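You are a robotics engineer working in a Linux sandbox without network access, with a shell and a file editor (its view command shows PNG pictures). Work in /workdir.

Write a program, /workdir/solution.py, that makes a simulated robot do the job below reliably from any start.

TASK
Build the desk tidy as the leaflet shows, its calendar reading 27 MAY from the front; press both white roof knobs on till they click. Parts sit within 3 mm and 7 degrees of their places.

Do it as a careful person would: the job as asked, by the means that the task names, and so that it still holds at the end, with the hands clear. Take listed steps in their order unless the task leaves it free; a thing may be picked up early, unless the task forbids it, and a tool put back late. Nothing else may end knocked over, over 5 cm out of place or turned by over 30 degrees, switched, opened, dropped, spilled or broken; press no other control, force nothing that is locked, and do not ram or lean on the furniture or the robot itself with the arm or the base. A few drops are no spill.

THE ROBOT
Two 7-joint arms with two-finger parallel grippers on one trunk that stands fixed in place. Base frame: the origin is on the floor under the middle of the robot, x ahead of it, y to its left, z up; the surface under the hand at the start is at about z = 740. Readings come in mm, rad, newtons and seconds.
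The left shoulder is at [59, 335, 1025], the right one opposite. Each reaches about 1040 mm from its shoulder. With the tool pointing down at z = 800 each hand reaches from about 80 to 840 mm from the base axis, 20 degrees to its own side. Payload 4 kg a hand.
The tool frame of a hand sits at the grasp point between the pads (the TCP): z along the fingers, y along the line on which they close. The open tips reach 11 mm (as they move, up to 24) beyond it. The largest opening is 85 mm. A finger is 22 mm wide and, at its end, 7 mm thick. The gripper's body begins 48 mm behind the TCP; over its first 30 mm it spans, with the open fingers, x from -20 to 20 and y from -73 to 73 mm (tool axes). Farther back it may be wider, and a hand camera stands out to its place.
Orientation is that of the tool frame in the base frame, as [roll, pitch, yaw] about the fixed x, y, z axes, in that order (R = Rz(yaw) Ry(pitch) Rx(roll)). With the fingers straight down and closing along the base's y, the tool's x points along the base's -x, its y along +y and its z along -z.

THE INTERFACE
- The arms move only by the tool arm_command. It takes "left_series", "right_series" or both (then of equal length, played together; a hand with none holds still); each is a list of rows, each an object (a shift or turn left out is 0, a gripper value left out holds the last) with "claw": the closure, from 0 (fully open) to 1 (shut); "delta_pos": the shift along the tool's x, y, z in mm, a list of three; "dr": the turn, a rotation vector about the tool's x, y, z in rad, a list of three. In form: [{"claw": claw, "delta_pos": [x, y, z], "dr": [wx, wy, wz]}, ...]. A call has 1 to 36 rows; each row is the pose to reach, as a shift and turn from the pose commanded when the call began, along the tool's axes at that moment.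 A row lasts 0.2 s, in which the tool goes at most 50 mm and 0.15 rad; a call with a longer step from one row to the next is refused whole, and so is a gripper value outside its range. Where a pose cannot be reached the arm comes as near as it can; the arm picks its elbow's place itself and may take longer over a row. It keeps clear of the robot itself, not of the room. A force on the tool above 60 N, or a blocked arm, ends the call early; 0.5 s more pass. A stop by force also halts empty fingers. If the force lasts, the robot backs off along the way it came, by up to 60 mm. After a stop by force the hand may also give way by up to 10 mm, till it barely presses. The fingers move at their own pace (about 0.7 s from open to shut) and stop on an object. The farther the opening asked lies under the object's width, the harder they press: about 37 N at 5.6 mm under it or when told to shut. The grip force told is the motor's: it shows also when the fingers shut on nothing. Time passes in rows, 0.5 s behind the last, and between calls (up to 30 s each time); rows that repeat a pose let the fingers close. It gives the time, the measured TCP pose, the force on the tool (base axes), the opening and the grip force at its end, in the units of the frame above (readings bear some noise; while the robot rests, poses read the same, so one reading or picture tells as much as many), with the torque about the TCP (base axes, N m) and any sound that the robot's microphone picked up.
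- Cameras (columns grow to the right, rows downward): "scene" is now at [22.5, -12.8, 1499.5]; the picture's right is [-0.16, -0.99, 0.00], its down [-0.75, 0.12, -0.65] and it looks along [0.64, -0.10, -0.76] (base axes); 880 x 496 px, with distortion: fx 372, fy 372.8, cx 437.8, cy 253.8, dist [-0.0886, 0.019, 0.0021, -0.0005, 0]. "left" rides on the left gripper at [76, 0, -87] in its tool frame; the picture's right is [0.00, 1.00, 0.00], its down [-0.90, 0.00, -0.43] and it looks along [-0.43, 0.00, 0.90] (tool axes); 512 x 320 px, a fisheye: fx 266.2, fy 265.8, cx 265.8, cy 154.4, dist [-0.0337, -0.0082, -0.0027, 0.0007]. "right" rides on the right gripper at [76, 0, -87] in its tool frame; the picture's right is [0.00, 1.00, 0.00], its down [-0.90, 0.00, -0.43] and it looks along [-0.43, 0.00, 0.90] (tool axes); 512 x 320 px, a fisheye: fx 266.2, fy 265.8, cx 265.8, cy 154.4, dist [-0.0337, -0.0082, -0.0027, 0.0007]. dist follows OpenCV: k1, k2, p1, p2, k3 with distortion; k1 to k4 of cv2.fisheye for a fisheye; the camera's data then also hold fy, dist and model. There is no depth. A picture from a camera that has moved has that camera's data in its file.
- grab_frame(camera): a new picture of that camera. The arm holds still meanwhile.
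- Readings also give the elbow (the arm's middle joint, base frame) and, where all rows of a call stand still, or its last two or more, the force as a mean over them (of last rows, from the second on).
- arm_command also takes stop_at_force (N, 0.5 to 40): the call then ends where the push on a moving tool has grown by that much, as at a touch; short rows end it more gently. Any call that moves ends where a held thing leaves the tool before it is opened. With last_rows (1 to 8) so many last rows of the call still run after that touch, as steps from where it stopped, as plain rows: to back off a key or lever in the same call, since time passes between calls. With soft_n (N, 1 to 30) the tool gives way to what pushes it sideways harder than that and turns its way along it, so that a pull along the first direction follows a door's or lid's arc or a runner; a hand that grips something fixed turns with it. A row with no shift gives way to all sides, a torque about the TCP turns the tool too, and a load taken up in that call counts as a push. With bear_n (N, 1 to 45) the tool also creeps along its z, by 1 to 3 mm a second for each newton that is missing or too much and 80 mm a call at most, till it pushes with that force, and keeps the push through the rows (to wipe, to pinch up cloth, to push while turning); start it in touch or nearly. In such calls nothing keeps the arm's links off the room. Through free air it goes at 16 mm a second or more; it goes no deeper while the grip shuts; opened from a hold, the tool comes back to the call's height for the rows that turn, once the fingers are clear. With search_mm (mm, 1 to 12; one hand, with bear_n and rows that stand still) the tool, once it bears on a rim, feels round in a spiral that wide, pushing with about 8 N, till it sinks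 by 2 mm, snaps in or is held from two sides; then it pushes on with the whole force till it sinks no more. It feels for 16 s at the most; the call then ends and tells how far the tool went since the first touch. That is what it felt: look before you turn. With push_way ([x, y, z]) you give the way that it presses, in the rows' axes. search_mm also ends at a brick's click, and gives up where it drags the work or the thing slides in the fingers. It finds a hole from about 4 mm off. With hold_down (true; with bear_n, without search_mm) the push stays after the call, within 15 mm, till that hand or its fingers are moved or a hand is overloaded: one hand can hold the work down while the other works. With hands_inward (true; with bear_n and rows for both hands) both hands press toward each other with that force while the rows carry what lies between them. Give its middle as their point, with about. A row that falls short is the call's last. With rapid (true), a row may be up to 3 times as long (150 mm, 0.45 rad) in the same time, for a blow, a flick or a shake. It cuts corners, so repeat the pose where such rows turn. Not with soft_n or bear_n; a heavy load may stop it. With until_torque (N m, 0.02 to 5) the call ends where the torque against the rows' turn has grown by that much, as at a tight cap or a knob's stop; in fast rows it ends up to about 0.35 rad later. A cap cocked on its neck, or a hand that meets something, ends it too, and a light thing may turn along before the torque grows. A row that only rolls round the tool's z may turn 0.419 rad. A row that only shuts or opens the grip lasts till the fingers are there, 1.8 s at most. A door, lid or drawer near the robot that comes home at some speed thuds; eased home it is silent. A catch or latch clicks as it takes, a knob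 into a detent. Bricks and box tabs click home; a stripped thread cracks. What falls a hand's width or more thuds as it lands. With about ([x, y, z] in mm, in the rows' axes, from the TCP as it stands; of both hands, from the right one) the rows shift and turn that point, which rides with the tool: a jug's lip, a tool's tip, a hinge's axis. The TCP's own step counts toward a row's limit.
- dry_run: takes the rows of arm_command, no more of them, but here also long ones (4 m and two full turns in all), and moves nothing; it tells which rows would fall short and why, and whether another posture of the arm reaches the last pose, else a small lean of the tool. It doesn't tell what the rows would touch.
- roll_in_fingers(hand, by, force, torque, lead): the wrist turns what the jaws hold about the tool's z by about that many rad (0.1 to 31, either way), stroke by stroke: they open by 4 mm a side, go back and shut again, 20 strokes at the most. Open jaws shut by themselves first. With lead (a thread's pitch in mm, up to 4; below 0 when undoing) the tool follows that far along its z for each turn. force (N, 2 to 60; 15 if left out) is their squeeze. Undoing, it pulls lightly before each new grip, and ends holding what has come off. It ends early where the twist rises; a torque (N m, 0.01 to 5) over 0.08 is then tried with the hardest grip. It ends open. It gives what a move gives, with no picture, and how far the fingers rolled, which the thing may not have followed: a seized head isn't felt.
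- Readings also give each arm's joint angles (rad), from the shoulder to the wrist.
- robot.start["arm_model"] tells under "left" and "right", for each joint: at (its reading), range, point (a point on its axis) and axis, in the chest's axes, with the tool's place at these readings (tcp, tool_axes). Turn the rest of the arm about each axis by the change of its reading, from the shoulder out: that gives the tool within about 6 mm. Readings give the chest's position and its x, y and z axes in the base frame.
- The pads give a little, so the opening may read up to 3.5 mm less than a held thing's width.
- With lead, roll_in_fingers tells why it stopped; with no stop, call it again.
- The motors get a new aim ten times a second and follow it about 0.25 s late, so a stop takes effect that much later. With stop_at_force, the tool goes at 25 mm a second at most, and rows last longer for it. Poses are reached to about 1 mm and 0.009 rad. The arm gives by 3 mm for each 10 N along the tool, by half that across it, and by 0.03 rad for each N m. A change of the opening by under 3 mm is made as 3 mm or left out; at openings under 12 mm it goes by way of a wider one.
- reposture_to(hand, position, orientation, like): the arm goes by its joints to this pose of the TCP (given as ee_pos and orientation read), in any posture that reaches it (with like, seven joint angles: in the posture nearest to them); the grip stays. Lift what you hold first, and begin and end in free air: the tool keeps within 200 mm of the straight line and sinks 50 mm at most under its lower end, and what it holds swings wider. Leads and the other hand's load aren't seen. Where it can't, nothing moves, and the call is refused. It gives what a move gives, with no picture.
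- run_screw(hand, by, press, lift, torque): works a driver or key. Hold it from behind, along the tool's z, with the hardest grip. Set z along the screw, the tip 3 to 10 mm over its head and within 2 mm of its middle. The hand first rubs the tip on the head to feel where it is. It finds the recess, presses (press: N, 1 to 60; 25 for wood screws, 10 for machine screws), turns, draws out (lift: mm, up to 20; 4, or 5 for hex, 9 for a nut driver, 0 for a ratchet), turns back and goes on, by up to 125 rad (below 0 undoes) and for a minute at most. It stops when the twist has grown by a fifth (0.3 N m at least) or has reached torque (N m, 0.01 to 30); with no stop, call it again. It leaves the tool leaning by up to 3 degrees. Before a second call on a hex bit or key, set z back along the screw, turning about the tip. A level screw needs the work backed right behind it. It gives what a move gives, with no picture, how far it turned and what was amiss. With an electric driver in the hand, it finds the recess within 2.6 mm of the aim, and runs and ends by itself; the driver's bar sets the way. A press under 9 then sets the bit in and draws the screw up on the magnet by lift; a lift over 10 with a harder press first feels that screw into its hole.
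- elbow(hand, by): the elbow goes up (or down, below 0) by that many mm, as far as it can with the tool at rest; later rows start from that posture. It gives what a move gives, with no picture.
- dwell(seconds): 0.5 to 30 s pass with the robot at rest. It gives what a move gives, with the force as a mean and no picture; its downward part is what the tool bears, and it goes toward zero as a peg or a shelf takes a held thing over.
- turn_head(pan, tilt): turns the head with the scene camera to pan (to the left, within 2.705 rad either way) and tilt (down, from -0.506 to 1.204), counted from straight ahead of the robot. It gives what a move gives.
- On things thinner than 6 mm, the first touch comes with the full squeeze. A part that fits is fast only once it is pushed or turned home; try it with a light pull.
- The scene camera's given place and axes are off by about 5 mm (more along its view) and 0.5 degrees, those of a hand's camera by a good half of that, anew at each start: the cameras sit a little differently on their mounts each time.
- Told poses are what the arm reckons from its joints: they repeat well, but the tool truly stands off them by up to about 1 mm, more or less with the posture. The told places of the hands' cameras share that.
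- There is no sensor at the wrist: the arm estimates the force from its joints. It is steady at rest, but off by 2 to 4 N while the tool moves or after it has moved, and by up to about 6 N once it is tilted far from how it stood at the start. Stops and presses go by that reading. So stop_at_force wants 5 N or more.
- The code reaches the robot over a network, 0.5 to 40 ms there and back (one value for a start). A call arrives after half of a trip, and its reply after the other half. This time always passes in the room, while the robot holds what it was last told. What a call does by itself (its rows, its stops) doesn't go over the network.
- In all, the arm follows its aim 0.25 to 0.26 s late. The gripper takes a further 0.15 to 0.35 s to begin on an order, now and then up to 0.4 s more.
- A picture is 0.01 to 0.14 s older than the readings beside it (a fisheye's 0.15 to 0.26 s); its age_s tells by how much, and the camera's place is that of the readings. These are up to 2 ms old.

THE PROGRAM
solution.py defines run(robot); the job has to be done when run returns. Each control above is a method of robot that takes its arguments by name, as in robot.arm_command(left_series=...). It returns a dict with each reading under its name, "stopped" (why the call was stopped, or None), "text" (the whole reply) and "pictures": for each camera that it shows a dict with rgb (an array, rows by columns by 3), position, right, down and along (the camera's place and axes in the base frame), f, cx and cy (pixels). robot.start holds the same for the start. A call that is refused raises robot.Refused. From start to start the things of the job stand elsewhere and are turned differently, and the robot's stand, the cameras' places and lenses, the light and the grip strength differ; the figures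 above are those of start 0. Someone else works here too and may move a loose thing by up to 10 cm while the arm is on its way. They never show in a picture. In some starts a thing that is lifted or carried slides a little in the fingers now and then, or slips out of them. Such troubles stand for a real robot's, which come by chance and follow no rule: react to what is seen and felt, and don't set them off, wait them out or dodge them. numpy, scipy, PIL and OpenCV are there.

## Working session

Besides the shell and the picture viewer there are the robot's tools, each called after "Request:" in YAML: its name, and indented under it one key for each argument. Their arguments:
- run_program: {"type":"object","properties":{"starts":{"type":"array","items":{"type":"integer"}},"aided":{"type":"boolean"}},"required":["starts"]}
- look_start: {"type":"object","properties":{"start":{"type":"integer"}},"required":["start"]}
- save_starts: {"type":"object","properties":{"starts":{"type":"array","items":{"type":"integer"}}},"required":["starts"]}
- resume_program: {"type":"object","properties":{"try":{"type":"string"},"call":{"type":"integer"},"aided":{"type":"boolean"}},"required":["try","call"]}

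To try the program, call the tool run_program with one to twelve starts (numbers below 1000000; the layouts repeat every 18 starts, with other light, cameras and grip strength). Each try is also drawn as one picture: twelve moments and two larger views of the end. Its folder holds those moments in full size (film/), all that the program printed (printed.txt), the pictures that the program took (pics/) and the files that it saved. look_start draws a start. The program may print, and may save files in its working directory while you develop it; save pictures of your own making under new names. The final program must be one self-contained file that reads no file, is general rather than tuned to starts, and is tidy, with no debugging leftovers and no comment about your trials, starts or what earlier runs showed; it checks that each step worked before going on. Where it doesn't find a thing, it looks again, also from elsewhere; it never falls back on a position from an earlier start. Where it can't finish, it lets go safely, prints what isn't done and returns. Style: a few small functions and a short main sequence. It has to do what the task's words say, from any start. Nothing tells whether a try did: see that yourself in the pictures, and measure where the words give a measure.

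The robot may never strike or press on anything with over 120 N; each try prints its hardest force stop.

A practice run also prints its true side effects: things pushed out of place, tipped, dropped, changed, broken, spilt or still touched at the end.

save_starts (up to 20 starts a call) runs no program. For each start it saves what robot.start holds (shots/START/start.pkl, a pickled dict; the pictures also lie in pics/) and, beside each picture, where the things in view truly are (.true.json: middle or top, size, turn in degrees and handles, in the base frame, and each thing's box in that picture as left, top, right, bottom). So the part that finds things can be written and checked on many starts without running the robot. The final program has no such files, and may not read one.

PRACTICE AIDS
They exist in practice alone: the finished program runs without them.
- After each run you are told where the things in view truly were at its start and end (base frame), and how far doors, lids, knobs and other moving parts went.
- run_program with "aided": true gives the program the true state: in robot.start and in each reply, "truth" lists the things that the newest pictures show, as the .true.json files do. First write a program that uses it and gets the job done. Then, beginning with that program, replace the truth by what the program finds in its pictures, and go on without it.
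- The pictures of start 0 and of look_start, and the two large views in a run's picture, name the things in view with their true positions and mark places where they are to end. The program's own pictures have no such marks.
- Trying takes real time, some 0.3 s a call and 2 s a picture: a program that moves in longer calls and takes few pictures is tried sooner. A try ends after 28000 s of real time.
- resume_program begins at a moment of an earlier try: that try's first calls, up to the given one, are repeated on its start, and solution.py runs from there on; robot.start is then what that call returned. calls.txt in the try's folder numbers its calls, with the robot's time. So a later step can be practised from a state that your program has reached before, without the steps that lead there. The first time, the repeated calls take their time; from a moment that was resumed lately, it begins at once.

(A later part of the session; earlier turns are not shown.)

```bash
cd /workdir/dev; cat src/50_find.py
```

```text
# ---------------------------------------------------------------- finding things

def spot(desk, view, bodies, rest, headings, count=3, span=16, outline=None):
    """Likely poses for a body and its children anywhere on the table, as (score, pose), best first."""
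    outline, known, found = outline or bodies[0].shape, desk.things(*bodies), []
    covered = np.maximum(view.cover([body for body in known if body is not desk.mat], 4),
                         view.cover(known, 15, ["paper"]))
    like = np.max([view.likeness(c) for c in set(outline.colours) - {None}], axis=0) * (1 - covered)
    rest = pose(-put(rest, outline.middle) * [1, 1, 0]) @ rest
    for _, place in blobs(view, like, outline, raised(rest, TABLE_TOP + 3), desk.table)[:count]:
        starts = [pose([*place[:2], desk.floor(place)], Z * a * DEG) @ rest for a in headings]
        found += search(view, bodies, starts, span, known)[:1]
    return sorted(found, key=lambda f: -f[0])


def polish(desk, view, bodies, T):
    """Sets a body that stands level to the pose near T that suits one view best."""
    root, others = bodies[0], desk.things(*bodies)
    root.T = search(view, bodies, [turned(T, a * DEG) for a in (-4, -2, 0, 2, 4)], 12, others)[0][1]
    pivot = Body(None, pose(root.T[:3, 3]))
    models = [Body(body.shape, inv(pivot.T) @ body.T, pivot) for body in bodies]
    fit([view], models, {pivot: [5, 5, 0.1, 1e-4, 1e-4, 0.05]}, others, (3, 2, 1.5))
    root.T = models[0].T


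def overview(desk, pan=-0.05):
    """A picture of the whole table from the head, with the arms out of the way."""
    for arm in desk.arms:
        desk.park(arm)
    desk.robot.turn_head(pan=pan, tilt=0.9)
    picture = desk.robot.grab_frame(camera="scene")["pictures"]["scene"]
    desk.head_turn = picture_pose(picture)[:3, :3]
    return View(picture, picture_pose(picture), desk.head, [arm.bodies(arm.T)[0] for arm in desk.arms])


def find_leaflet(desk, view):
    """Finds the leaflet that leans at the back, in a copy of the view that is rid of the fine print."""
    plain, leaflet, results = copy.copy(view), desk.leaflet, []
    plain.rgb = cv2.morphologyEx(view.rgb, cv2.MORPH_CLOSE, np.ones((13, 13)))
    plain.logs, plain.maps, others = np.log(plain.rgb + 4), {}, desk.things(leaflet)
    for x, y in itertools.product((160, 200), (-30, 50, 130)):
        starts = [desk.table.T @ pose([x, y, 0], Z * a * DEG) @ spin(Y, 29.5 * DEG) for a in range(-9, 10, 3)]
        leaflet.T = search(plain, [leaflet], starts, 40, others)[0][1]
        edges = fit([plain], [leaflet], {leaflet: [8, 8, 0.1, 0.003, 0.01, 0.05]}, others, (6, 4, 2, 1.5))
        results.append((share(edges), leaflet.T))
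    leaflet.T = max(results, key=lambda r: r[0])[1]


def find_furniture(desk, view):
    """Finds the table, the mat, the rack, the base, the back wall and the leaflet; tells whether all were seen."""
    table, rack, wall = desk.table, desk.rack, desk.parts["back wall"]
    table.T = search(view, [table], [pose([x, y, TABLE_TOP]) for x in (570, 650, 730) for y in (-80, 0, 80)], 44)[0][1]
    fit([view], [table], {table: [20, 20, 0.1, 1e-4, 1e-4, 0.01], desk.head: [4, 4, 6, 0.008, 0.008, 0.008]})
    racked = [Body(desk.parts[name].shape, T, rack) for name, T in RACKED.items()]
    load = Shape([(-120, 110, -92, 38, 0, 70, colour) for colour in ("teal", "purple", "yellow", "pink")])
    for bodies, height, headings, outline in (([desk.mat], 0, range(-12, 13, 3), None),
                                              ([rack, *racked], 12, range(-135, -44, 5), load),
                                              ([desk.base], 13, range(0, 180, 4), None),
                                              ([wall, Body(STAND, np.eye(4), wall)], 12, range(-130, -50, 4), None)):
        found = spot(desk, view, bodies, pose(Z * height), headings, 2, 30, outline)
        if not found or found[0][0] < 0.03:
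            return False
        polish(desk, view, bodies, found[0][1])
        for name, body in zip(RACKED, racked * (bodies[0] is rack)):
            desk.parts[name].T = desk.parts[name].home = body.T
    desk.stand.T = wall.home = wall.T
    find_leaflet(desk, view)
    return True


def headings_for(shape):
    return [0] if shape is KNOB else range(0, 90 if np.ptp(shape.size) == 0 else 360, 10)


def survey(desk):
    """Finds everything roughly with the head's camera."""
    for pan in (-0.05, 0.15, -0.25):
        view = overview(desk, pan)
        if find_furniture(desk, view):
            return find_loose(desk, view)
    raise Trouble("the kit is not in sight")


def find_loose(desk, view):
    """Finds the parts that lie about, plain colours before those that could be mistaken."""
    loose = [part for part in desk.parts.values() if part.home is None and not part.placed]
    for part in loose:
        part.local = None
    for part in sorted(loose, key=lambda p: (p.shape.colours[-1] not in ("pink", "green", "blue"), -p.shape.size[:2].prod())):
        found = spot(desk, view, [part], part.shape.rests[0], headings_for(part.shape), 4)
        if found and found[0][0] > 0.02:
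            polish(desk, view, [part], found[0][1])


Fitted = namedtuple("Fitted", "edges least hue T")


def refine(views, shape, T, pivot, leeway, others=()):
    """Fits a shape to the views from pose T, moving it about a pivot; gives its mean and least share of edges."""
    pivot = Body(None, pivot)
    model = Body(shape, inv(pivot.T) @ T, pivot)
    leeway = leeway[:3] + [1e-4] * 3 if shape is KNOB else leeway
    fit(views, [model], {pivot: leeway}, others, (6, 5, 4, 3, 2, 2, 1.5, 1.5))
    shares = [share(fit([view], [model], {pivot: STILL}, others, (1.5,))) for view in views]
    return Fitted(np.mean(shares), min(shares), hue_share(views, model, others), model.T)


def bedded(desk, shape, T):
    """The pose nearest to T in which a shape lies flat on the table or the mat."""
    rest, middle = max(shape.rests, key=lambda R: R[2, :3] @ T[2, :3]), put(T, shape.middle)
    M = T @ inv(rest)
    flat = spin(Z, np.arctan2(M[1, 0] - M[0, 1], M[0, 0] + M[1, 1])) @ rest
    return pose([*(middle - put(flat, shape.middle))[:2], desk.floor(middle)]) @ flat


def settle(desk, views, part, guesses):
    """Fits a part to the views from each guess, resting firmly if it may; keeps the best pose if it is a good one."""
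    def fits(T):
        racked, found = part.is_racked(T), []
        firm, lean = (raised(T, part.home[2, 3] - T[2, 3]), 0.04) if racked else (bedded(desk, shape, T), 0.001)
        for U, leeway, bonus in (T, [5, 5, 5, 0.04, 0.04, 0.1], 0), (firm, [5, 5, 0.1, lean, lean, 0.1], 0.08):
            if misfit(U, T) < 20:
                result = refine(views, shape, U, pose(put(U, shape.middle)), leeway, desk.things(part))
                sound = put(result.T, shape.box_corners)[:, 2].min() > TABLE_TOP - 2.5
                found.append((sound * (result.edges + bonus) * (result.hue + 0.6), result))
        return found

    shape, by_merit = part.shape, lambda pair: pair[0]
    best = max((pair for T in guesses for pair in fits(T)), key=by_merit)
    if 0.35 < best[1].edges < 0.8:
        best = max([best, *(pair for kick in np.r_[AXES, -AXES] for pair in fits(best[1].T @ pose(4 * kick)))], key=by_merit)
    if best[1].edges > 0.35 and not part.is_racked(best[1].T):
        best = max([best, *(pair for S in shape.flips[0] for pair in fits(best[1].T @ S))], key=by_merit)
    merit, (edges, least, hue, T) = best
    NOTE("settle", part.name, edges, least, hue, put(T, shape.middle), T[2, :3])
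    if not merit or least < 0.25 or edges + min(2 * hue, 0.5) < 1.05:
        return False
    twins = [T, *(T @ S for S in shape.flips[1] if not part.prints)]
    part.parent, part.local = None, max(twins, key=lambda U: U[2, 2] > -0.1)
    return True


def read_prints(desk, views, part):
    """Turns a bar's or a cube's pose to the one that its printed faces show, if they are clear; tells if they are."""
    ways = CUBE_WAYS if np.ptp(part.shape.size) == 0 else BAR_WAYS
    scores = [legibility(views, Body(part.shape, part.T @ S), part.prints, desk.things(part)) for S in ways]
    second, best = np.sort(scores)[-2:]
    NOTE("prints", part.name, best, second, np.argmax(scores))
    if best < max(second + 0.25, 0.3):
        return False
    part.T = part.T @ ways[np.argmax(scores)]
    return True


def recognise(desk, views, part):
    """Measures a part that is in the views near where it is believed to be."""
    wobble = [0] if part.shape is KNOB else range(-6, 7, 3) if part.racked else range(-18, 19, 6)
    flips = [S for S in part.shape.flips[0] if S[2, 2] > 0 and not part.racked]
    starts = [turned(part.T @ S, a * DEG, part.shape.middle) for S in [np.eye(4), *flips] for a in wobble]
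    return settle(desk, views, part, [search(view, [part], starts, 24, desk.things(part))[0][1] for view in views[:2]])


def handiest(desk, point):
    """The arm to look at a point with."""
    return min(desk.arms, key=lambda arm: np.linalg.norm((point - arm.shoulder)[:2]) + 80 * (arm.aim is arm.rest))


def looks_at(desk, arm, body, distance, variety=1.0):
    """Takes the hand to one viewpoint of a body after another, passing over those that it cannot get to."""
    for T in itertools.islice(desk.viewpoints(arm, body, distance, variety), 7):
        try:
            desk.travel(arm, T, OPEN)
            yield T
        except Mishap as why:
            NOTE("viewpoint", why)


def views_of(desk, point, distance, count):
    """Pictures of a point from well different sides."""
    arm = handiest(desk, point)
    for _ in itertools.islice(looks_at(desk, arm, Body(KNOB, pose(point)), distance, 1.5), count):
        yield desk.look(arm)


def lookouts(desk, near):
    """Ever wider views of the table: about a point, from the head, then all over with the hands."""
    if near is not None:
        yield from views_of(desk, np.r_[near[:2], TABLE_TOP + 30], 290, 2)
    yield overview(desk)
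    for y, x in itertools.product((-450, -230, 0, 230, 450), (-280, -70, 140)):
        yield from views_of(desk, put(desk.table.T, [x, y, 30]), 300, 1)


def sightings(desk, part, views):
    """Places where something like a missing part shows: the plain ones as they are seen, the faint ones last."""
    shape, faint, tried = part.shape, [], []
    for view in itertools.chain(views, lookouts(desk, part.lost_at), [None]):
        peaks = sorted(faint, key=lambda peak: -peak[0])[:12]
        if view:
            like = np.max([view.unexplained(c, desk.things(part)) for c in set(shape.faces[1])], axis=0)
            peaks = blobs(view, like, shape, raised(shape.rests[0], TABLE_TOP + 3), desk.table)[:3]
            NOTE("blobs", [(round(s, 2), *p[:2].round()) for s, p in peaks])
            faint, peaks = faint + peaks, [peak for peak in peaks if peak[0] > 0.3]
        for _, place in peaks:
            if sum(np.linalg.norm(place - other) < 30 for other in tried) < 1 + (view is None):
                tried.append(place)
                yield place


def rummage(desk, part, views):
    """Looks for a part that is not where it was, and measures it however it lies; gives the views of it."""
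    part.parent, part.local = None, None
    for place in sightings(desk, part, views):
        views = []
        for view in views_of(desk, place + 15 * Z, 170 + min(part.shape.size.max(), 140) / 1.5, 4):
            views.append(view)
            guesses = locate(views, part.shape, place, desk.table, desk.things(part))
            if not guesses:
                break
            if len(views) > 2 and settle(desk, views, part, guesses):
                return views
    raise Trouble(f"the {part.name} is not to be found")


def find(desk, part):
    """Measures where and how a part lies, looking further afield if need be; gives the views of it."""
    views, seen = [], False
    if part.local is not None:
        arm, part.lost_at = handiest(desk, part.middle), part.middle
        for _ in itertools.islice(looks_at(desk, arm, part, 160 + part.shape.size.max() / 2), 2):
            views = desk.stereo(arm) + views
            seen = recognise(desk, views, part)
            if seen or hue_share(views, part, desk.things(part)) < 0.1:
                break
    views = views if seen else rummage(desk, part, views[:1])
    more = views_of(desk, part.middle, 170, 4)
    while part.prints and not read_prints(desk, views, part):
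        views = [next(more, None), *views]
        if not views[0]:
            raise Mishap("its faces cannot be read")
    return views


def measure_tidy(desk, views, camera=None):
    """Fits the base and the parts in it to the views; gives the share of their edges that agree."""
    tidy = desk.tidy()
    for part in tidy[1:]:
        part.local = part.seat
    free = {desk.base: [4, 4, 0.5, 0.002, 0.002, 0.04], **({camera: MOUNT} if camera else {})}
    others = desk.things(*tidy)
    fit(views, tidy, free, others, (10, 8, 6, 5, 4, 3) if camera else (5, 4, 3))
    edges = fit(views, tidy, {**free, **{part: [0.15] * 3 + [0.003] * 3 for part in tidy[1:]}}, others, (2, 1.5, 1.5))
    NOTE("tidy", share(edges), np.round([share([e]) for e in edges], 1), desk.base.T[:3, 3], heading(desk.base.T) / DEG)
    return share(edges)


def find_tidy(desk, views, camera=None):
    """Like measure_tidy, after a search round the believed pose; the bare base may also lie the other way round."""
    tidy, results = desk.tidy(), []
    T, mount = desk.base.T, views[0].camera.local
    for flip in (0, 180) if len(tidy) == 1 else (0,):
        views[0].camera.local = mount
        starts = [turned(T, (flip + a) * DEG) for a in range(-6, 7, 2)]
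        desk.base.T = search(views[0], tidy, starts, 24, desk.things(*tidy))[0][1]
        results.append((measure_tidy(desk, views, camera), desk.base.T, views[0].camera.local))
    edges, desk.base.T, views[0].camera.local = max(results, key=lambda r: r[0])
    return edges > 0.5


def calibrate(desk, arm):
    """Measures the base, and how a hand's camera sits on its mount, from several views."""
    for _ in range(3):
        views, places = [], itertools.islice(desk.viewpoints(arm, desk.base, 240, 4), 5)
        for T in sorted(places, key=lambda T: arm.posture(T)[6]):
            desk.travel(arm, T, OPEN)
            views.append(desk.look(arm))
        if len(views) > 2 and find_tidy(desk, views, arm.camera):
            return NOTE("mount", arm.name, len(views), twist(arm.camera.T) / [1, 1, 1, DEG, DEG, DEG])
        arm.camera.local = np.eye(4)
        spot_tidy(desk)
    raise Trouble("the base is not to be found")


def correct_survey(desk, shift):
    """Shifts all that only the head's camera has seen by the error that it made on the base."""
    if np.linalg.norm(shift) < 25:
        desk.head.local = desk.head.local @ pose(shift @ desk.head_turn)
        for body in [desk.table, *desk.things(desk.base)]:
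            body.T = pose(shift) @ body.T


def check_tidy(desk, views):
    """Measures the tidy in the views, or else finds out where it has gone."""
    before = desk.base.T
    if measure_tidy(desk, views) < 0.5 and not find_tidy(desk, views):
        desk.base.T = before
        spot_tidy(desk)
        raise Mishap("the tidy is no longer where it was")


def spot_tidy(desk):
    """Finds the tidy anew, roughly, with the head's camera."""
    view, tidy = overview(desk), desk.tidy()
    starts = [pose([x, y, 0]) @ turned(desk.base.T, a * DEG)
              for x in (-70, 0, 70) for y in (-70, 0, 70) for a in range(-40, 41, 8)]
    polish(desk, view, tidy, search(view, tidy, starts, 36, desk.things(*tidy))[0][1])
```

```bash
cd /workdir/dev; cat src/60_plan.py
```

```text
# ---------------------------------------------------------------- planning

# The part is taken at one pose and left at another: in its place (final), with the other hand (then), or on the table.
Step = namedtuple("Step", "arm grip opening take leave final then")


def let_go_width(span):
    return min(max(span + 7, 12), OPEN)


def free_spots(desk, part):
    """A roomy spot on the table in front of each arm."""
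    spots = np.mgrid[300:760:12, -500:500:12, TABLE_TOP:TABLE_TOP + 1].reshape(3, -1).T
    spare = np.minimum(desk.free_space(part)(spots) - np.linalg.norm(part.shape.size) / 2, 55)
    return [spots[np.argmax(6 * spare - np.linalg.norm(spots[:, :2] - [480, y], axis=1))] for y in (-230, 230)]


def leeways(part):
    """Poses that the closing fingers may bring a part into, each with its angle to them and a fee.

    At the edge of the reach a loose part may be turned a little, and the back wall leant in its stand.
    """
    if not part.racked:
        return [(turned(part.T, a * DEG, part.shape.middle), a, abs(a) / 3) for a in (0, 15, -15, 30, -30)]
    leans = (0, 3, -3, 6, -6) if part.shape is BACK_WALL else (0,)
    return [(part.T @ spin(X, a * DEG), a, a * a / 5) for a in leans]


class Planner:
    """Ways to bring a part to its place.

    Its poses are where it lies, where it goes, and where it can be laid down; each option is an arm with a grip.
    The costs of taking and leaving it at each pose with each option are tabled, and struck out as they prove unfit.
    """

    def __init__(self, desk, part):
        self.desk, self.part, self.checked = desk, part, {}
        starts, slack, fees = zip(*leeways(part))
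        goals, self.spots = [desk.goal(part) @ S for S in part.same], free_spots(desk, part)
        stages = [pose(at, Z * a * DEG) @ rest for at in self.spots for a in range(0, 360, 45) for rest in part.shape.rests]
        self.poses, self.options = np.array([*starts, *goals, *stages]), list(itertools.product(desk.arms, part.grips))
        kinds = np.repeat([0, 1, 2], [len(starts), len(goals), len(stages)])
        self.is_start, self.is_goal, self.slack = kinds == 0, kinds == 1, np.r_[slack, np.zeros(len(kinds) - len(slack))]

        tools = self.poses[:, None] @ np.array([grip.T for grip in part.grips])
        slant = np.arccos(np.clip(-tools[..., 2, 2], -1, 1))
        upright = slant < 1.15
        costs = np.full((len(kinds), 2, len(part.grips)), np.inf)
        for i, arm in enumerate(desk.arms):
            T, start = tools[upright], self.is_start[np.nonzero(upright)[0]]
            costs[:, i][upright] = (arm.strain(T) + arm.strain(raised(T, max(desk.lift(part), 70))) + 2 * slant[upright] ** 2
                                    + start * (0.3 * arm.detour(T) + 2 * (arm.aim is arm.rest)))
        costs = costs.reshape(len(kinds), -1) + [grip.cost for _, grip in self.options]
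        costs[self.is_start] += np.c_[list(fees)] + [2 * part.tried[option] + part.tried[arm] / 2
                                                     for option, (arm, _) in enumerate(self.options)]
        lowest = np.stack([(self.poses[:, 2, :3] @ put(grip.T, gripper(round(grip.width)).box_corners).T).min(1)
                           for grip in part.grips] * 2, 1) + self.poses[:, 2, 3:] - TABLE_TOP
        self.drop = np.maximum(1.5 - lowest, 0) * ~self.is_goal[:, None]
        is_hold = np.tile(np.arange(len(part.grips)) < len(part.holds), 2)
        self.take = np.where(~self.is_goal[:, None] & (self.drop < 1.2), costs, np.inf)
        self.leave = np.where(np.where(self.is_goal[:, None], is_hold, ~self.is_start[:, None] & (self.drop < 8)),
                              costs + self.drop / 2, np.inf)

    def opening(self, node, grip):
        angle = abs(self.slack[node]) * DEG
        return min(grip.width / np.cos(angle) + 22 * np.tan(angle) + 16, OPEN)

    def fits(self, grip, T, width):
        """Whether the hand, with the grip's pose T on the part, comes in along its fingers without touching the part."""
        hands = [Body(gripper(round(w)), T @ pose(-Z * back)) for w, back in ((grip.width + 1, 0), (width, 0), (width, 20))]
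        return Body(self.part.shape, np.eye(4)).clearance(hands, 2) > -0.3

    def can_take(self, node, option):
        arm, grip = self.options[option]
        T, width = self.poses[node] @ grip.T, self.opening(node, grip)
        hands = [Body(gripper(round(width)), raised(T, rise)) for rise in (0, 12, 25, 50)]
        lying = Body(self.part.shape, self.part.T if self.is_start[node] else self.poses[node])
        across = np.ptp(self.part.shape.corners @ grip.T[:3, 0])
        return (grip.width * np.tan(abs(self.slack[node]) * DEG) < 0.4 * across and self.fits(grip, grip.T, width)
                and lying.clearance(hands, 2) > 0.2 and self.desk.room(hands, self.part, enough=2) > 0.2
                and not self.desk.crowds(arm, T))

    def can_leave(self, node, option):
        (arm, grip), goal = self.options[option], self.desk.goal(self.part)
        T = raised(self.poses[node] @ grip.T, self.drop[node, option])
        way = [goal @ W @ inv(goal) @ T for W in self.part.way] if self.is_goal[node] else [T]
        hands = [Body(gripper(round(grip.width)), T) for T in way] + [Body(gripper(round(let_go_width(grip.width))), way[-1])]
        return (arm.strain(np.array([*way, raised(way[-1], 120 * self.is_goal[node])])).max() < np.inf
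                and self.desk.room(hands, self.part, enough=2) > 0.2 and not self.desk.crowds(arm, T))

    def holds_up(self, table, node, option):
        """Checks an entry of take or leave, and strikes it out if it is unfit."""
        key = table is self.take, node, option
        if key not in self.checked:
            self.checked[key] = (self.can_take if table is self.take else self.can_leave)(node, option)
            table[node, option] += 0 if self.checked[key] else np.inf
        return self.checked[key]

    def step(self, a, option, b):
        arm, grip = self.options[option]
        self.part.tried.update([option, arm])
        NOTE("plan", self.part.name, arm.name, "slack", self.slack[a], "w", grip.width, "final", self.is_goal[b],
             "tilts", np.degrees(np.arccos(-np.array([(self.poses[n] @ grip.T)[2, 2] for n in (a, b)]).clip(-1, 1))).round())
        return Step(arm, grip, self.opening(a, grip), self.poses[a], raised(self.poses[b], self.drop[b, option]),
                    self.is_goal[b], None)

    def by_table(self, picks, unfinished=np.inf):
        """The first step of the best way with so many picks at most; at a cost, the way may end on the table."""
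        for _ in range(3000):
            values = [np.where(self.is_goal, 0, unfinished)]
            for _ in range(picks):
                onward = (self.leave + values[-1][:, None]).min(0)
                best = (self.take + onward).min(1) + 12
                values.append(np.minimum(best, values[0]))
            node, steps = np.argmin(best[self.is_start]), []
            if best[node] == np.inf:
                return None
            for value in values[-2::-1]:
                option = np.argmin(self.take[node] + (self.leave + value[:, None]).min(0))
                steps.append((node, option, np.argmin(self.leave[:, option] + value)))
                node = steps[-1][2]
                if value[node] == values[0][node]:
                    break
            if all([self.holds_up(self.take, a, option) & self.holds_up(self.leave, b, option) for a, option, b in steps]):
                return self.step(*steps[0])

    def can_pass(self, first, second):
        """Whether one hand can take the part from the other without their touching."""
        giving, taking = ([Body(gripper(round(min(grip.width + more, OPEN))), grip.T @ pose(-Z * back))
                           for more, back in ((0, 0), (16, 0), (16, 25))] for grip in (first, second))
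        return (all(hand.clearance(taking[:2], 6) >= 6 for hand in giving) and giving[0].clearance(taking[2:], 6) >= 6
                and self.fits(second, second.T, min(second.width + 16, OPEN)))

    def by_hand(self):
        """The best way to take the part with one hand and pass it to the other, which sets it in."""
        turns = Rotation.from_euler("ZYZ", list(itertools.product(range(0, 360, 30), range(0, 181, 45), range(0, 360, 45))), True)
        airs = np.array([pose(at + 170 * Z, R) @ pose(-self.part.shape.middle) for at in self.spots for R in turns.as_matrix()])
        takes, leaves = self.take[self.is_start], np.where(self.is_goal[:, None], self.leave, np.inf)
        firsts, seconds = (np.flatnonzero(table.min(0) < np.inf) for table in (takes, leaves))
        strains = {o: arm.strain(airs @ grip.T) + arm.strain(airs @ grip.T @ pose(-Z * BACK_OFF)) + 3 * (airs @ grip.T)[:, 2, 2]
                   for o, (arm, grip) in enumerate(self.options) if o in firsts or o in seconds}
        pairs = sorted((takes[:, o].min() + leaves[:, p].min() + (strains[o] + strains[p]).min(), o, p)
                       for o, p in itertools.product(firsts, seconds) if self.options[o][0] is not self.options[p][0]
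                       and self.options[o][1].T[:3, 2] @ self.options[p][1].T[:3, 2] < 0.4)
        for cost, o, p in pairs:
            (giver, first), (taker, second) = self.options[o], self.options[p]
            a, b = takes[:, o].argmin(), leaves[:, p].argmin()
            if cost < np.inf and self.holds_up(self.take, a, o) and self.holds_up(self.leave, b, p) and self.can_pass(first, second):
                for i in np.argsort(strains[o] + strains[p])[:12]:
                    limbs = [arm.limbs(np.nan_to_num(arm.posture(airs[i] @ grip.T))) for arm, grip in (self.options[o], self.options[p])]
                    if (strains[o][i] + strains[p][i] < np.inf and self.desk.room([limbs[0][2], limbs[1][2]], self.part) > 20
                            and all(link.clearance(limbs[1 - k], 30) >= 30 for k in (0, 1) for link in limbs[k][:2])):
                        NOTE("handover", cost, airs[i][:3, 3], (airs[i] @ first.T)[:3, 2], (airs[i] @ second.T)[:3, 2])
                        then = self.step(b, p, b)._replace(take=airs[i])
                        return self.step(a, o, a)._replace(leave=airs[i], then=then)


def plan(desk, part):
    """The first step of the handiest way to bring a part to its place."""
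    ways = Planner(desk, part)
    step = ways.by_table(2) or ways.by_hand() or ways.by_table(4, 100)
    if step is None:
        raise Mishap("there is no way to grip it")
    return step


def drag_route(desk):
    """Poses that slide and turn the tidy, round the loose parts, till it faces the robot within easy reach."""
    cell, turn = 12, 10 * DEG
    here = np.r_[desk.base.T[:2, 3], heading(desk.base.T)]
    grid = here + np.moveaxis(np.mgrid[-26:27, -26:27, 0:36], 0, -1) * [cell, cell, turn]
    rim = np.array([x + 1j * y for x in np.linspace(-130, 130, 27) for y in np.linspace(-46, 46, 10)
                    if abs(x) == 130 or abs(y) == 46])
    rim = rim * np.exp(1j * grid[..., 2:]) + (grid @ [1, 1j, 0])[..., None]
    gaps = desk.free_space(*desk.tidy())(np.stack([rim.real, rim.imag], -1)).min(-1)
    toll = 0.2 + 300 * np.exp(-gaps / 5)
    off = np.hypot(grid[..., 0] - 480, grid[..., 1] - 10) / cell
    askew = np.abs(np.angle(np.exp(1j * (grid[..., 2] + np.pi / 2)))) / turn
    value = ending = 0.5 * off ** 2 + 6 * askew ** 2 + 6 * toll
    moves = np.moveaxis(np.mgrid[-1:2, -1:2, -1:2], 0, -1)
    lengths = np.linalg.norm(moves * [1, 1, 1.5], axis=-1)
    for _ in range(120):
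        value = np.minimum(value, toll + ndimage.grey_erosion(value, structure=-lengths, mode="wrap"))
        value[[0, -1]], value[:, [0, -1]] = 1e9, 1e9
    path, moves, lengths = [np.array([26, 26, 0])], moves.reshape(-1, 3), np.where(lengths, lengths, np.inf).ravel()
    while value[tuple(path[-1] % value.shape)] < ending[tuple(path[-1] % value.shape)] and len(path) < 120:
        path.append(path[-1] + moves[np.argmin(value[tuple(((path[-1] + moves) % value.shape).T)] + lengths)])
    NOTE("drag", len(path), "gaps", [int(gaps[tuple(p % value.shape)]) for p in path[::3]], grid[tuple(path[-1] % value.shape)] / [1, 1, DEG])
    path = ndimage.uniform_filter1d(np.array([path[0], *path, path[-1]], float) - path[0], 3, 0, mode="nearest")
    return [pose([x, y, desk.base.T[2, 3]], Z * a) for x, y, a in here + path * [cell, cell, turn]]
```

```bash
cd /workdir/dev; cat src/70_job.py
```

```text
# ---------------------------------------------------------------- handling

def hand_room(desk, T, gap):
    """How far the hand has to rise from T to be free of everything, open or shut."""
    return max(desk.headroom(gripper(width), T, gap=gap) for width in (0, 40, OPEN))


def take_hold(arm, start, T, opening, width):
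    """Comes in from start to round a part and shuts the fingers; tells whether they hold something that wide."""
    arm.move(start, start, width=opening)
    if arm.move(T, step=5, stop_at_force=10):
        arm.grip(0)
        NOTE("grip", width, arm.width)
        if max(width - 4, 1) < arm.width < width + 2:
            return True
    NOTE("missed", arm.stop, arm.T[2, 3] - T[2, 3])
    arm.grip(opening)
    arm.move(start)
    return False


def attach(arm, part, grip, T):
    """Notes that a part is in the hand, which was sent to T for this grip; the pads have squared it up."""
    miss = twist(inv(arm.T) @ T) * [1, 0, 1, 0, 1, 0]
    part.parent, part.local = arm, pose(miss[:3], miss[3:]) @ inv(grip.T)
    arm.held, arm.span = part, grip.width


def pick_up(desk, part, views):
    """Looks once more at a part that was found in the views, grips it and lifts it; gives the planned step."""
    step = plan(desk, part)
    arm, T, before = step.arm, step.take @ step.grip.T, part.T
    desk.travel(arm, arm.lifted(T, T[2, 3] + hand_room(desk, T, 15)), OPEN)
    seen = settle(desk, [desk.look(arm), *views], part, [part.T])
    if misfit(part.T, before) > 12 or not (seen or part.racked):
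        raise Mishap("it is not as it was")
    T, rise = part.T @ inv(before) @ T, desk.lift(part)
    if not take_hold(arm, arm.lifted(T, max(arm.aim[2, 3], T[2, 3])), T, step.opening, step.grip.width):
        raise Mishap("the fingers missed it")
    attach(arm, part, step.grip, T)
    arm.move(raised(T, 12), step=6) and arm.move(raised(T, rise), step=20)
    return step


def measure_held(desk, arm, views):
    """Fits the held part's pose in the fingers, which leave it free only along their pads."""
    part, pads = arm.held, aimed(15 * Z, Y, Z)
    views = [view.seen_from(view.hands[desk.arms.index(arm)].T @ pads) for view in views]
    T = inv(pads) @ part.local
    if part.shape is KNOB:
        slid, leeway = [pose(Y * by) @ T for by in (3, -3)], [0.15, 2, 0.3, 0, 0, 0]
    else:
        starts = [spin(Z, a * DEG) @ T for a in range(-24, 25, 4)]
        slid, leeway = [search(views[0], [Body(part.shape)], starts, 14)[0][1]], [2, 2, 0.3, 0.004, 0.004, 0.04]
    results = [refine(views, part.shape, U, np.eye(4), leeway) for U in (T, *slid)]
    best = max(results, key=lambda result: result.edges + 0.05 * (result is results[0]))
    NOTE("held", np.round([r.edges for r in results], 2), best.hue, twist(best.T @ inv(T)) / [1, 1, 1, DEG, DEG, DEG])
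    part.local = pads @ best.T


def post_watcher(desk, arm, lowest):
    """Brings the other hand to where it sees the held part from the side, out of the way down to a tool pose."""
    part, watcher = Body(arm.held.shape, arm.held.T), desk.other(arm)
    hands = [Body(gripper(OPEN), T) for T in between(raised(arm.T, 100), lowest, 5)]
    for T in itertools.islice(desk.viewpoints(watcher, part, 235, keep_off=hands), 4):
        try:
            return desk.travel(watcher, T, OPEN)
        except Mishap as why:
            NOTE("watcher", why)
    desk.park(watcher)


def side_views(desk, arm):
    """The other hand's view of the tidy, if it is watching, brought into line with what this hand has measured."""
    watcher, tidy = desk.other(arm), desk.tidy()
    if watcher.aim is watcher.rest:
        return []
    view = desk.look(watcher)
    view.camera = copy.copy(watcher.camera)
    fit([view], tidy, {view.camera: [1.5] * 3 + [0.004] * 3}, desk.things(*tidy))
    return [view]


def hand_over(desk, part, step):
    """Passes the held part to the other hand; gives that hand's step."""
    giver, (taker, grip, opening) = step.arm, step.then[:3]
    desk.travel(giver, step.leave @ inv(part.local))
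    post_watcher(desk, giver, giver.aim)
    views = [desk.look(taker), desk.look(giver)]
    measure_held(desk, giver, views)
    desk.travel(taker, part.T @ grip.T @ pose(-Z * BACK_OFF), OPEN)
    measure_held(desk, giver, [desk.look(taker), desk.look(giver)])
    T = part.T @ grip.T
    if not take_hold(taker, T @ pose(-Z * BACK_OFF), T, opening, grip.width):
        raise Mishap("the other hand missed it")
    giver.release()
    attach(taker, part, grip, T)
    giver.grip(min(step.grip.width + 16, OPEN))
    giver.move(giver.aim @ pose(-Z * BACK_OFF), step=15)
    return step.then


def let_go(desk, arm, width):
    """Opens the fingers and takes the hand up and away."""
    arm.move(arm.T)
    arm.release()
    arm.grip(min(width, OPEN))
    arm.move(raised(arm.aim, hand_room(desk, arm.aim, 12)), step=15)


def lay_down(desk, arm, place):
    """Lays the held part on the table."""
    part = arm.held
    desk.travel(arm, raised(place @ inv(part.local), desk.headroom(part.shape, place) + 20))
    measure_held(desk, arm, [desk.look(arm)])
    T = place @ inv(part.local)
    arm.move(raised(T, 10), step=5, stop_at_force=10) and arm.feel(raised(T, -0.5), force=7)
    let_go(desk, arm, arm.span + 16)
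    part.T = raised(place, TABLE_TOP - put(place, part.shape.frame)[:, 2].min())


def put_away(desk, arm):
    """Lays a held part that cannot be set in on a free spot, as flat as the grip allows."""
    part, options = arm.held, []
    arm.move(raised(arm.aim, desk.headroom(part.shape, part.T)), step=5, stop_at_force=20)
    middle = part.local @ pose(part.shape.middle)
    for at, *angles in itertools.product(free_spots(desk, part), range(0, 360, 45), range(125, 181, 11), range(0, 360, 45)):
        T = pose(turn=Rotation.from_euler("ZYZ", angles, True).as_matrix())
        T = pose(at - (T @ middle)[:3, 3]) @ T
        rise = TABLE_TOP + 1 - min(put(body.T, body.shape.box_corners)[:, 2].min() for body in arm.bodies(T))
        options.append((rise / 3 + arm.strain(raised(T, rise)) + arm.strain(raised(T, rise + 80)), raised(T, rise)))
    lay_down(desk, arm, min(options, key=lambda o: o[0])[1] @ part.local)


PRESS = 32
FEELERS = [(0, 0)] * 2 + [(r * np.cos(a), r * np.sin(a)) for r, n in ((0.8, 4), (1.4, 6)) for a in np.arange(n) * 2 * np.pi / n]


def lower(desk, arm, part, aside):
    """Leads the held part down its way, shifted a little to the side, till it is there or touches."""
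    goal, end = desk.goal(part) @ pose([*aside, 0]), part.way[-1]
    height = (inv(goal) @ part.T)[2, 3] + 2.5
    way = [W for W in part.way if W[2, 3] < height] or [end]
    over = pose([*way[0][:2, 3], height], way[0][:3, :3])
    arm.move(raised(arm.aim, 2.5), goal @ over @ inv(part.local), step=5)
    arm.feel(*(goal @ W @ inv(part.local) for W in [*way, raised(end, 0 if end[2, 3] else -2)]))
    NOTE("lower", tuple(aside), height_over(desk, part), arm.force, arm.stop)
    if part.shape is KNOB:
        arm.bear(PRESS, **({} if height_over(desk, part) < 6 else {"search_mm": 4}))
        NOTE("pressed", (inv(goal) @ part.T)[:3, 3], (inv(goal) @ arm.T)[:3, 3])


def height_over(desk, part):
    """How far a part is above the end of its way."""
    return (inv(desk.goal(part)) @ part.T)[2, 3] - part.way[-1][2, 3]


def is_down(desk, arm, part):
    return height_over(desk, part) < (4.5 if part.shape is KNOB else 1.6 if arm.stop else 2.2)


def measure_both(desk, arm, views):
    """Measures the tidy and the held part, with a new picture from each hand."""
    views.append(desk.look(arm))
    measure_tidy(desk, views[-3:])
    measure_held(desk, arm, side_views(desk, arm) + views[-1:])


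def line_up(desk, arm, part):
    """Brings the held part to just over its place; gives the views taken on the way."""
    def over(height):
        return raised(desk.goal(part) @ part.way[0] @ inv(part.local), height)

    mouth = desk.headroom(part.shape, desk.goal(part) @ part.way[0], gap=3.5)
    desk.travel(arm, over(mouth + 32))
    views = desk.stereo(arm)
    check_tidy(desk, views)
    arm.move(over(mouth + 32), over(mouth + 14), step=15)
    if part.shape is not KNOB:
        post_watcher(desk, arm, over(0))
    for _ in range(3):
        measure_both(desk, arm, views)
        if misfit(arm.T, over(mouth + 14)) < 4:
            break
        arm.move(over(mouth + 14), step=5)
    return views


def set_in(desk, arm, part):
    """Sets the held part in its place. Where it meets a rim, it is measured again and tried a little to the side."""
    views, clicks = line_up(desk, arm, part), arm.clicks
    for aside in FEELERS:
        lower(desk, arm, part, aside)
        if is_down(desk, arm, part):
            break
        measure_both(desk, arm, views)
        if is_down(desk, arm, part):
            break
    else:
        arm.move(raised(arm.aim, desk.headroom(part.shape, part.T)), step=5, stop_at_force=20)
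        raise Mishap("it does not go in")
    let_go(desk, arm, let_go_width(arm.span))
    part.T = desk.goal(part) @ pose(part.way[-1][:3, 3] * [1, 1, 0])
    if part.shape is KNOB and arm.clicks == clicks:
        press_home(desk, part)
    elif part.push and part.way[-1][1, 3] < -2:
        push_home(desk, part)


def poke_from(desk, frame, at):
    """Brings a hand, shut and upright, over a point in a frame; gives the arm and the pose with the tips there."""
    options = [(arm, frame @ aimed(at + Z * tip_reach(0), -Z, way * Y)) for arm in desk.arms for way in (1, -1)]
    costs = [arm.strain(T) + arm.strain(raised(T, 90)) + arm.detour(T) + 3 * (arm.aim is arm.rest) for arm, T in options]
    if min(costs) == np.inf:
        raise Mishap("it is out of reach")
    arm, T = options[np.argmin(costs)]
    desk.travel(arm, raised(T, hand_room(desk, T, 10)), 0)
    return arm, T


def push_home(desk, part):
    """Pushes a part to the back with the shut fingers."""
    goal = desk.goal(part)
    short = min(put(inv(goal) @ part.T, part.shape.corners)[:, 1].min() - part.shape.lo[1], 0) - 6
    tips = [0, part.shape.lo[1] - (14.5 if part.shape is DRAWER else 6.7) + short, part.shape.lo[2] + part.push]
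    arm, start = poke_from(desk, goal, tips)
    above, end = arm.aim, pose((0.6 - short) * goal[:3, 1]) @ start
    arm.move(start, step=5, stop_at_force=10) and arm.feel(end, force=8)
    NOTE("push", (inv(end) @ arm.T)[:3, 3], arm.stop)
    part.T = pose(goal[:3, 1] * min((arm.T - end)[:3, 3] @ goal[:3, 1] + 1, 0)) @ goal
    arm.move(pose(-5 * goal[:3, 1]) @ arm.aim, above, step=15)


def press_home(desk, part):
    """Presses a knob down its peg with the shut fingers."""
    arm, T = poke_from(desk, desk.goal(part), KNOB.radius * Z)
    above = arm.aim
    arm.feel(raised(T, -2))
    arm.bear(PRESS + 8)
    NOTE("poked", (inv(T) @ arm.T)[:3, 3])
    arm.move(above, step=15)


def offset(desk, part):
    """How a part is shifted and turned from its place."""
    place = desk.base.T @ part.place
    part.T = min((part.T @ S for S in part.same), key=lambda T: apart(T, place)[1])
    return twist(inv(place) @ part.T) * ([1, 1, 1.5, 0, 0, 0] if part.shape is KNOB else 1)


def sits_well(desk, part):
    """Whether a part, as last measured, is in its place; if so it counts as set from now on."""
    off = offset(desk, part)
    if np.linalg.norm(off[:3]) > 2.6 or np.linalg.norm(off[3:]) > 5 * DEG:
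        return False
    off *= [1, 1, 0, 0, 0, 1] if part.on or part.shape.size[:2].min() > 12 else 0
    part.parent, part.seat = desk.base, part.place @ pose(off[:3], off[3:])
    part.local = part.seat
    return True


def stands_out(desk, part):
    """Whether a part only wants pushing to the back."""
    x, y, z, *turn = offset(desk, part)
    return part.push and -45 < y < 0 and np.all(np.abs([x, z, *turn]) < [4, 2.5, 0.08, 0.08, 0.3])


def examine(desk, part):
    """Measures the tidy, and in it a part that was just let go; tells whether that was seen sitting well."""
    arm = min(desk.arms, key=lambda arm: np.linalg.norm((arm.T[:3, 3] - part.middle)[:2]))
    above = arm.lifted(arm.aim, arm.aim[2, 3] + hand_room(desk, arm.aim, 25))
    arm.move(above, above, width=OPEN)
    views = desk.stereo(arm) if desk.other(arm).aim is desk.other(arm).rest else [desk.look(arm)]
    before = desk.base.T
    measure_tidy(desk, views)
    views += side_views(desk, arm)
    part.T = desk.base.T @ inv(before) @ part.T
    leeway = [1.5, 1.5, 1.5, *[1e-4 if part.shape is KNOB else 0.02] * 3]
    edges = share(fit(views, [part], {part: leeway}, desk.things(part)))
    if part.prints:
        read_prints(desk, views, part)
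    NOTE("SITS", part.name, edges, offset(desk, part) / [1, 1, 1, DEG, DEG, DEG])
    return edges > 0.45 and sits_well(desk, part)


def deliver(desk, part, step):
    """Does with the held part what the step says; tells whether it has been set in."""
    if step.then:
        step = hand_over(desk, part, step)
    if not step.final:
        return lay_down(desk, step.arm, step.leave)
    part.local = part.local @ inv(step.leave) @ desk.goal(part)
    for last in (False, False, True):
        try:
            set_in(desk, step.arm, part)
            return True
        except Mishap as why:
            if last or not step.arm.held:
                raise
            print(f"{part.name}: {why}; trying again")


def attempt(desk, part):
    """Has one go at a part from wherever it is; tells whether it then sits in its place."""
    for arm in desk.arms:
        if arm.held:
            put_away(desk, arm)
    views = find(desk, part)
    if sits_well(desk, part):
        return True
    if stands_out(desk, part):
        push_home(desk, part)
    elif not deliver(desk, part, pick_up(desk, part, views)):
        return False
    return examine(desk, part)


def persist(desk, name, action, goes):
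    """Repeats an action till it tells of success."""
    for _ in range(goes):
        try:
            if action():
                return True
        except Mishap as why:
            NOTE("MISHAP", why)
            print(f"{name}: {why}")
    return False


def install(desk, part):
    if not persist(desk, part.name, lambda: attempt(desk, part), 12):
        raise Trouble(f"the {part.name} would not go in its place")


def bring_round(desk):
    """Slides the tidy by its back wall toward where it faces the robot; tells whether that is all there is to do."""
    wall, route, options = desk.parts["back wall"], np.array(drag_route(desk)), []
    for arm, grip in itertools.product(desk.arms, wall.holds) if len(route) > 5 else ():
        tools = route @ wall.place @ grip.T
        smooth = np.abs(np.diff(arm.posture(tools), axis=0)).max(1) < 0.7
        tools = tools[:np.argmin(np.r_[smooth, False]) + 1]
        cost = arm.strain(tools).mean() + arm.strain(raised(tools[[0, -1]], 50)).sum() + grip.cost
        if cost < np.inf and desk.room([Body(gripper(22), T) for T in tools[::3]], *desk.tidy()) > 3:
            options.append((cost + 3 * (arm.aim is arm.rest) - 2 * len(tools), arm, grip, tools))
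    if not options:
        return True
    cost, arm, grip, tools = min(options, key=lambda o: o[0])
    NOTE("dragging", arm.name, len(tools), len(route), cost)
    desk.travel(arm, raised(tools[0], 40))
    if take_hold(arm, arm.aim, tools[0], 26, grip.width):
        arm.move(*tools, step=10)
        desk.base.T = route[np.argmin([misfit(T, arm.T) for T in tools])]
        arm.grip(26)
        arm.move(raised(arm.aim, 40))
    above = raised(arm.aim, hand_room(desk, arm.aim, 25))
    arm.move(above, above, width=OPEN)
    check_tidy(desk, desk.stereo(arm))


def build(desk):
    for part in desk.parts.values():
        if not part.placed:
            install(desk, part)
            if part.shape is BACK_WALL:
                persist(desk, "base", lambda: bring_round(desk), 5)


def withdraw(desk):
    """Lays down whatever is still held, and takes both hands out of the way."""
    for arm in sorted(desk.arms, key=lambda arm: arm.held is not None):
        try:
            if arm.held:
                put_away(desk, arm)
            desk.park(arm)
        except (Trouble, desk.robot.Refused) as why:
            print("Not withdrawn:", why)


def run(robot):
    desk = Desk(robot)
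    try:
        survey(desk)
        rough = desk.base.middle
        for arm in desk.arms:
            calibrate(desk, arm)
        correct_survey(desk, (desk.base.middle - rough) * [1, 1, 0])
        build(desk)
    except (Trouble, robot.Refused) as why:
        print("Stopped:", why)
        print("Not done:", ", ".join(part.name for part in desk.parts.values() if not part.placed))
    withdraw(desk)
```

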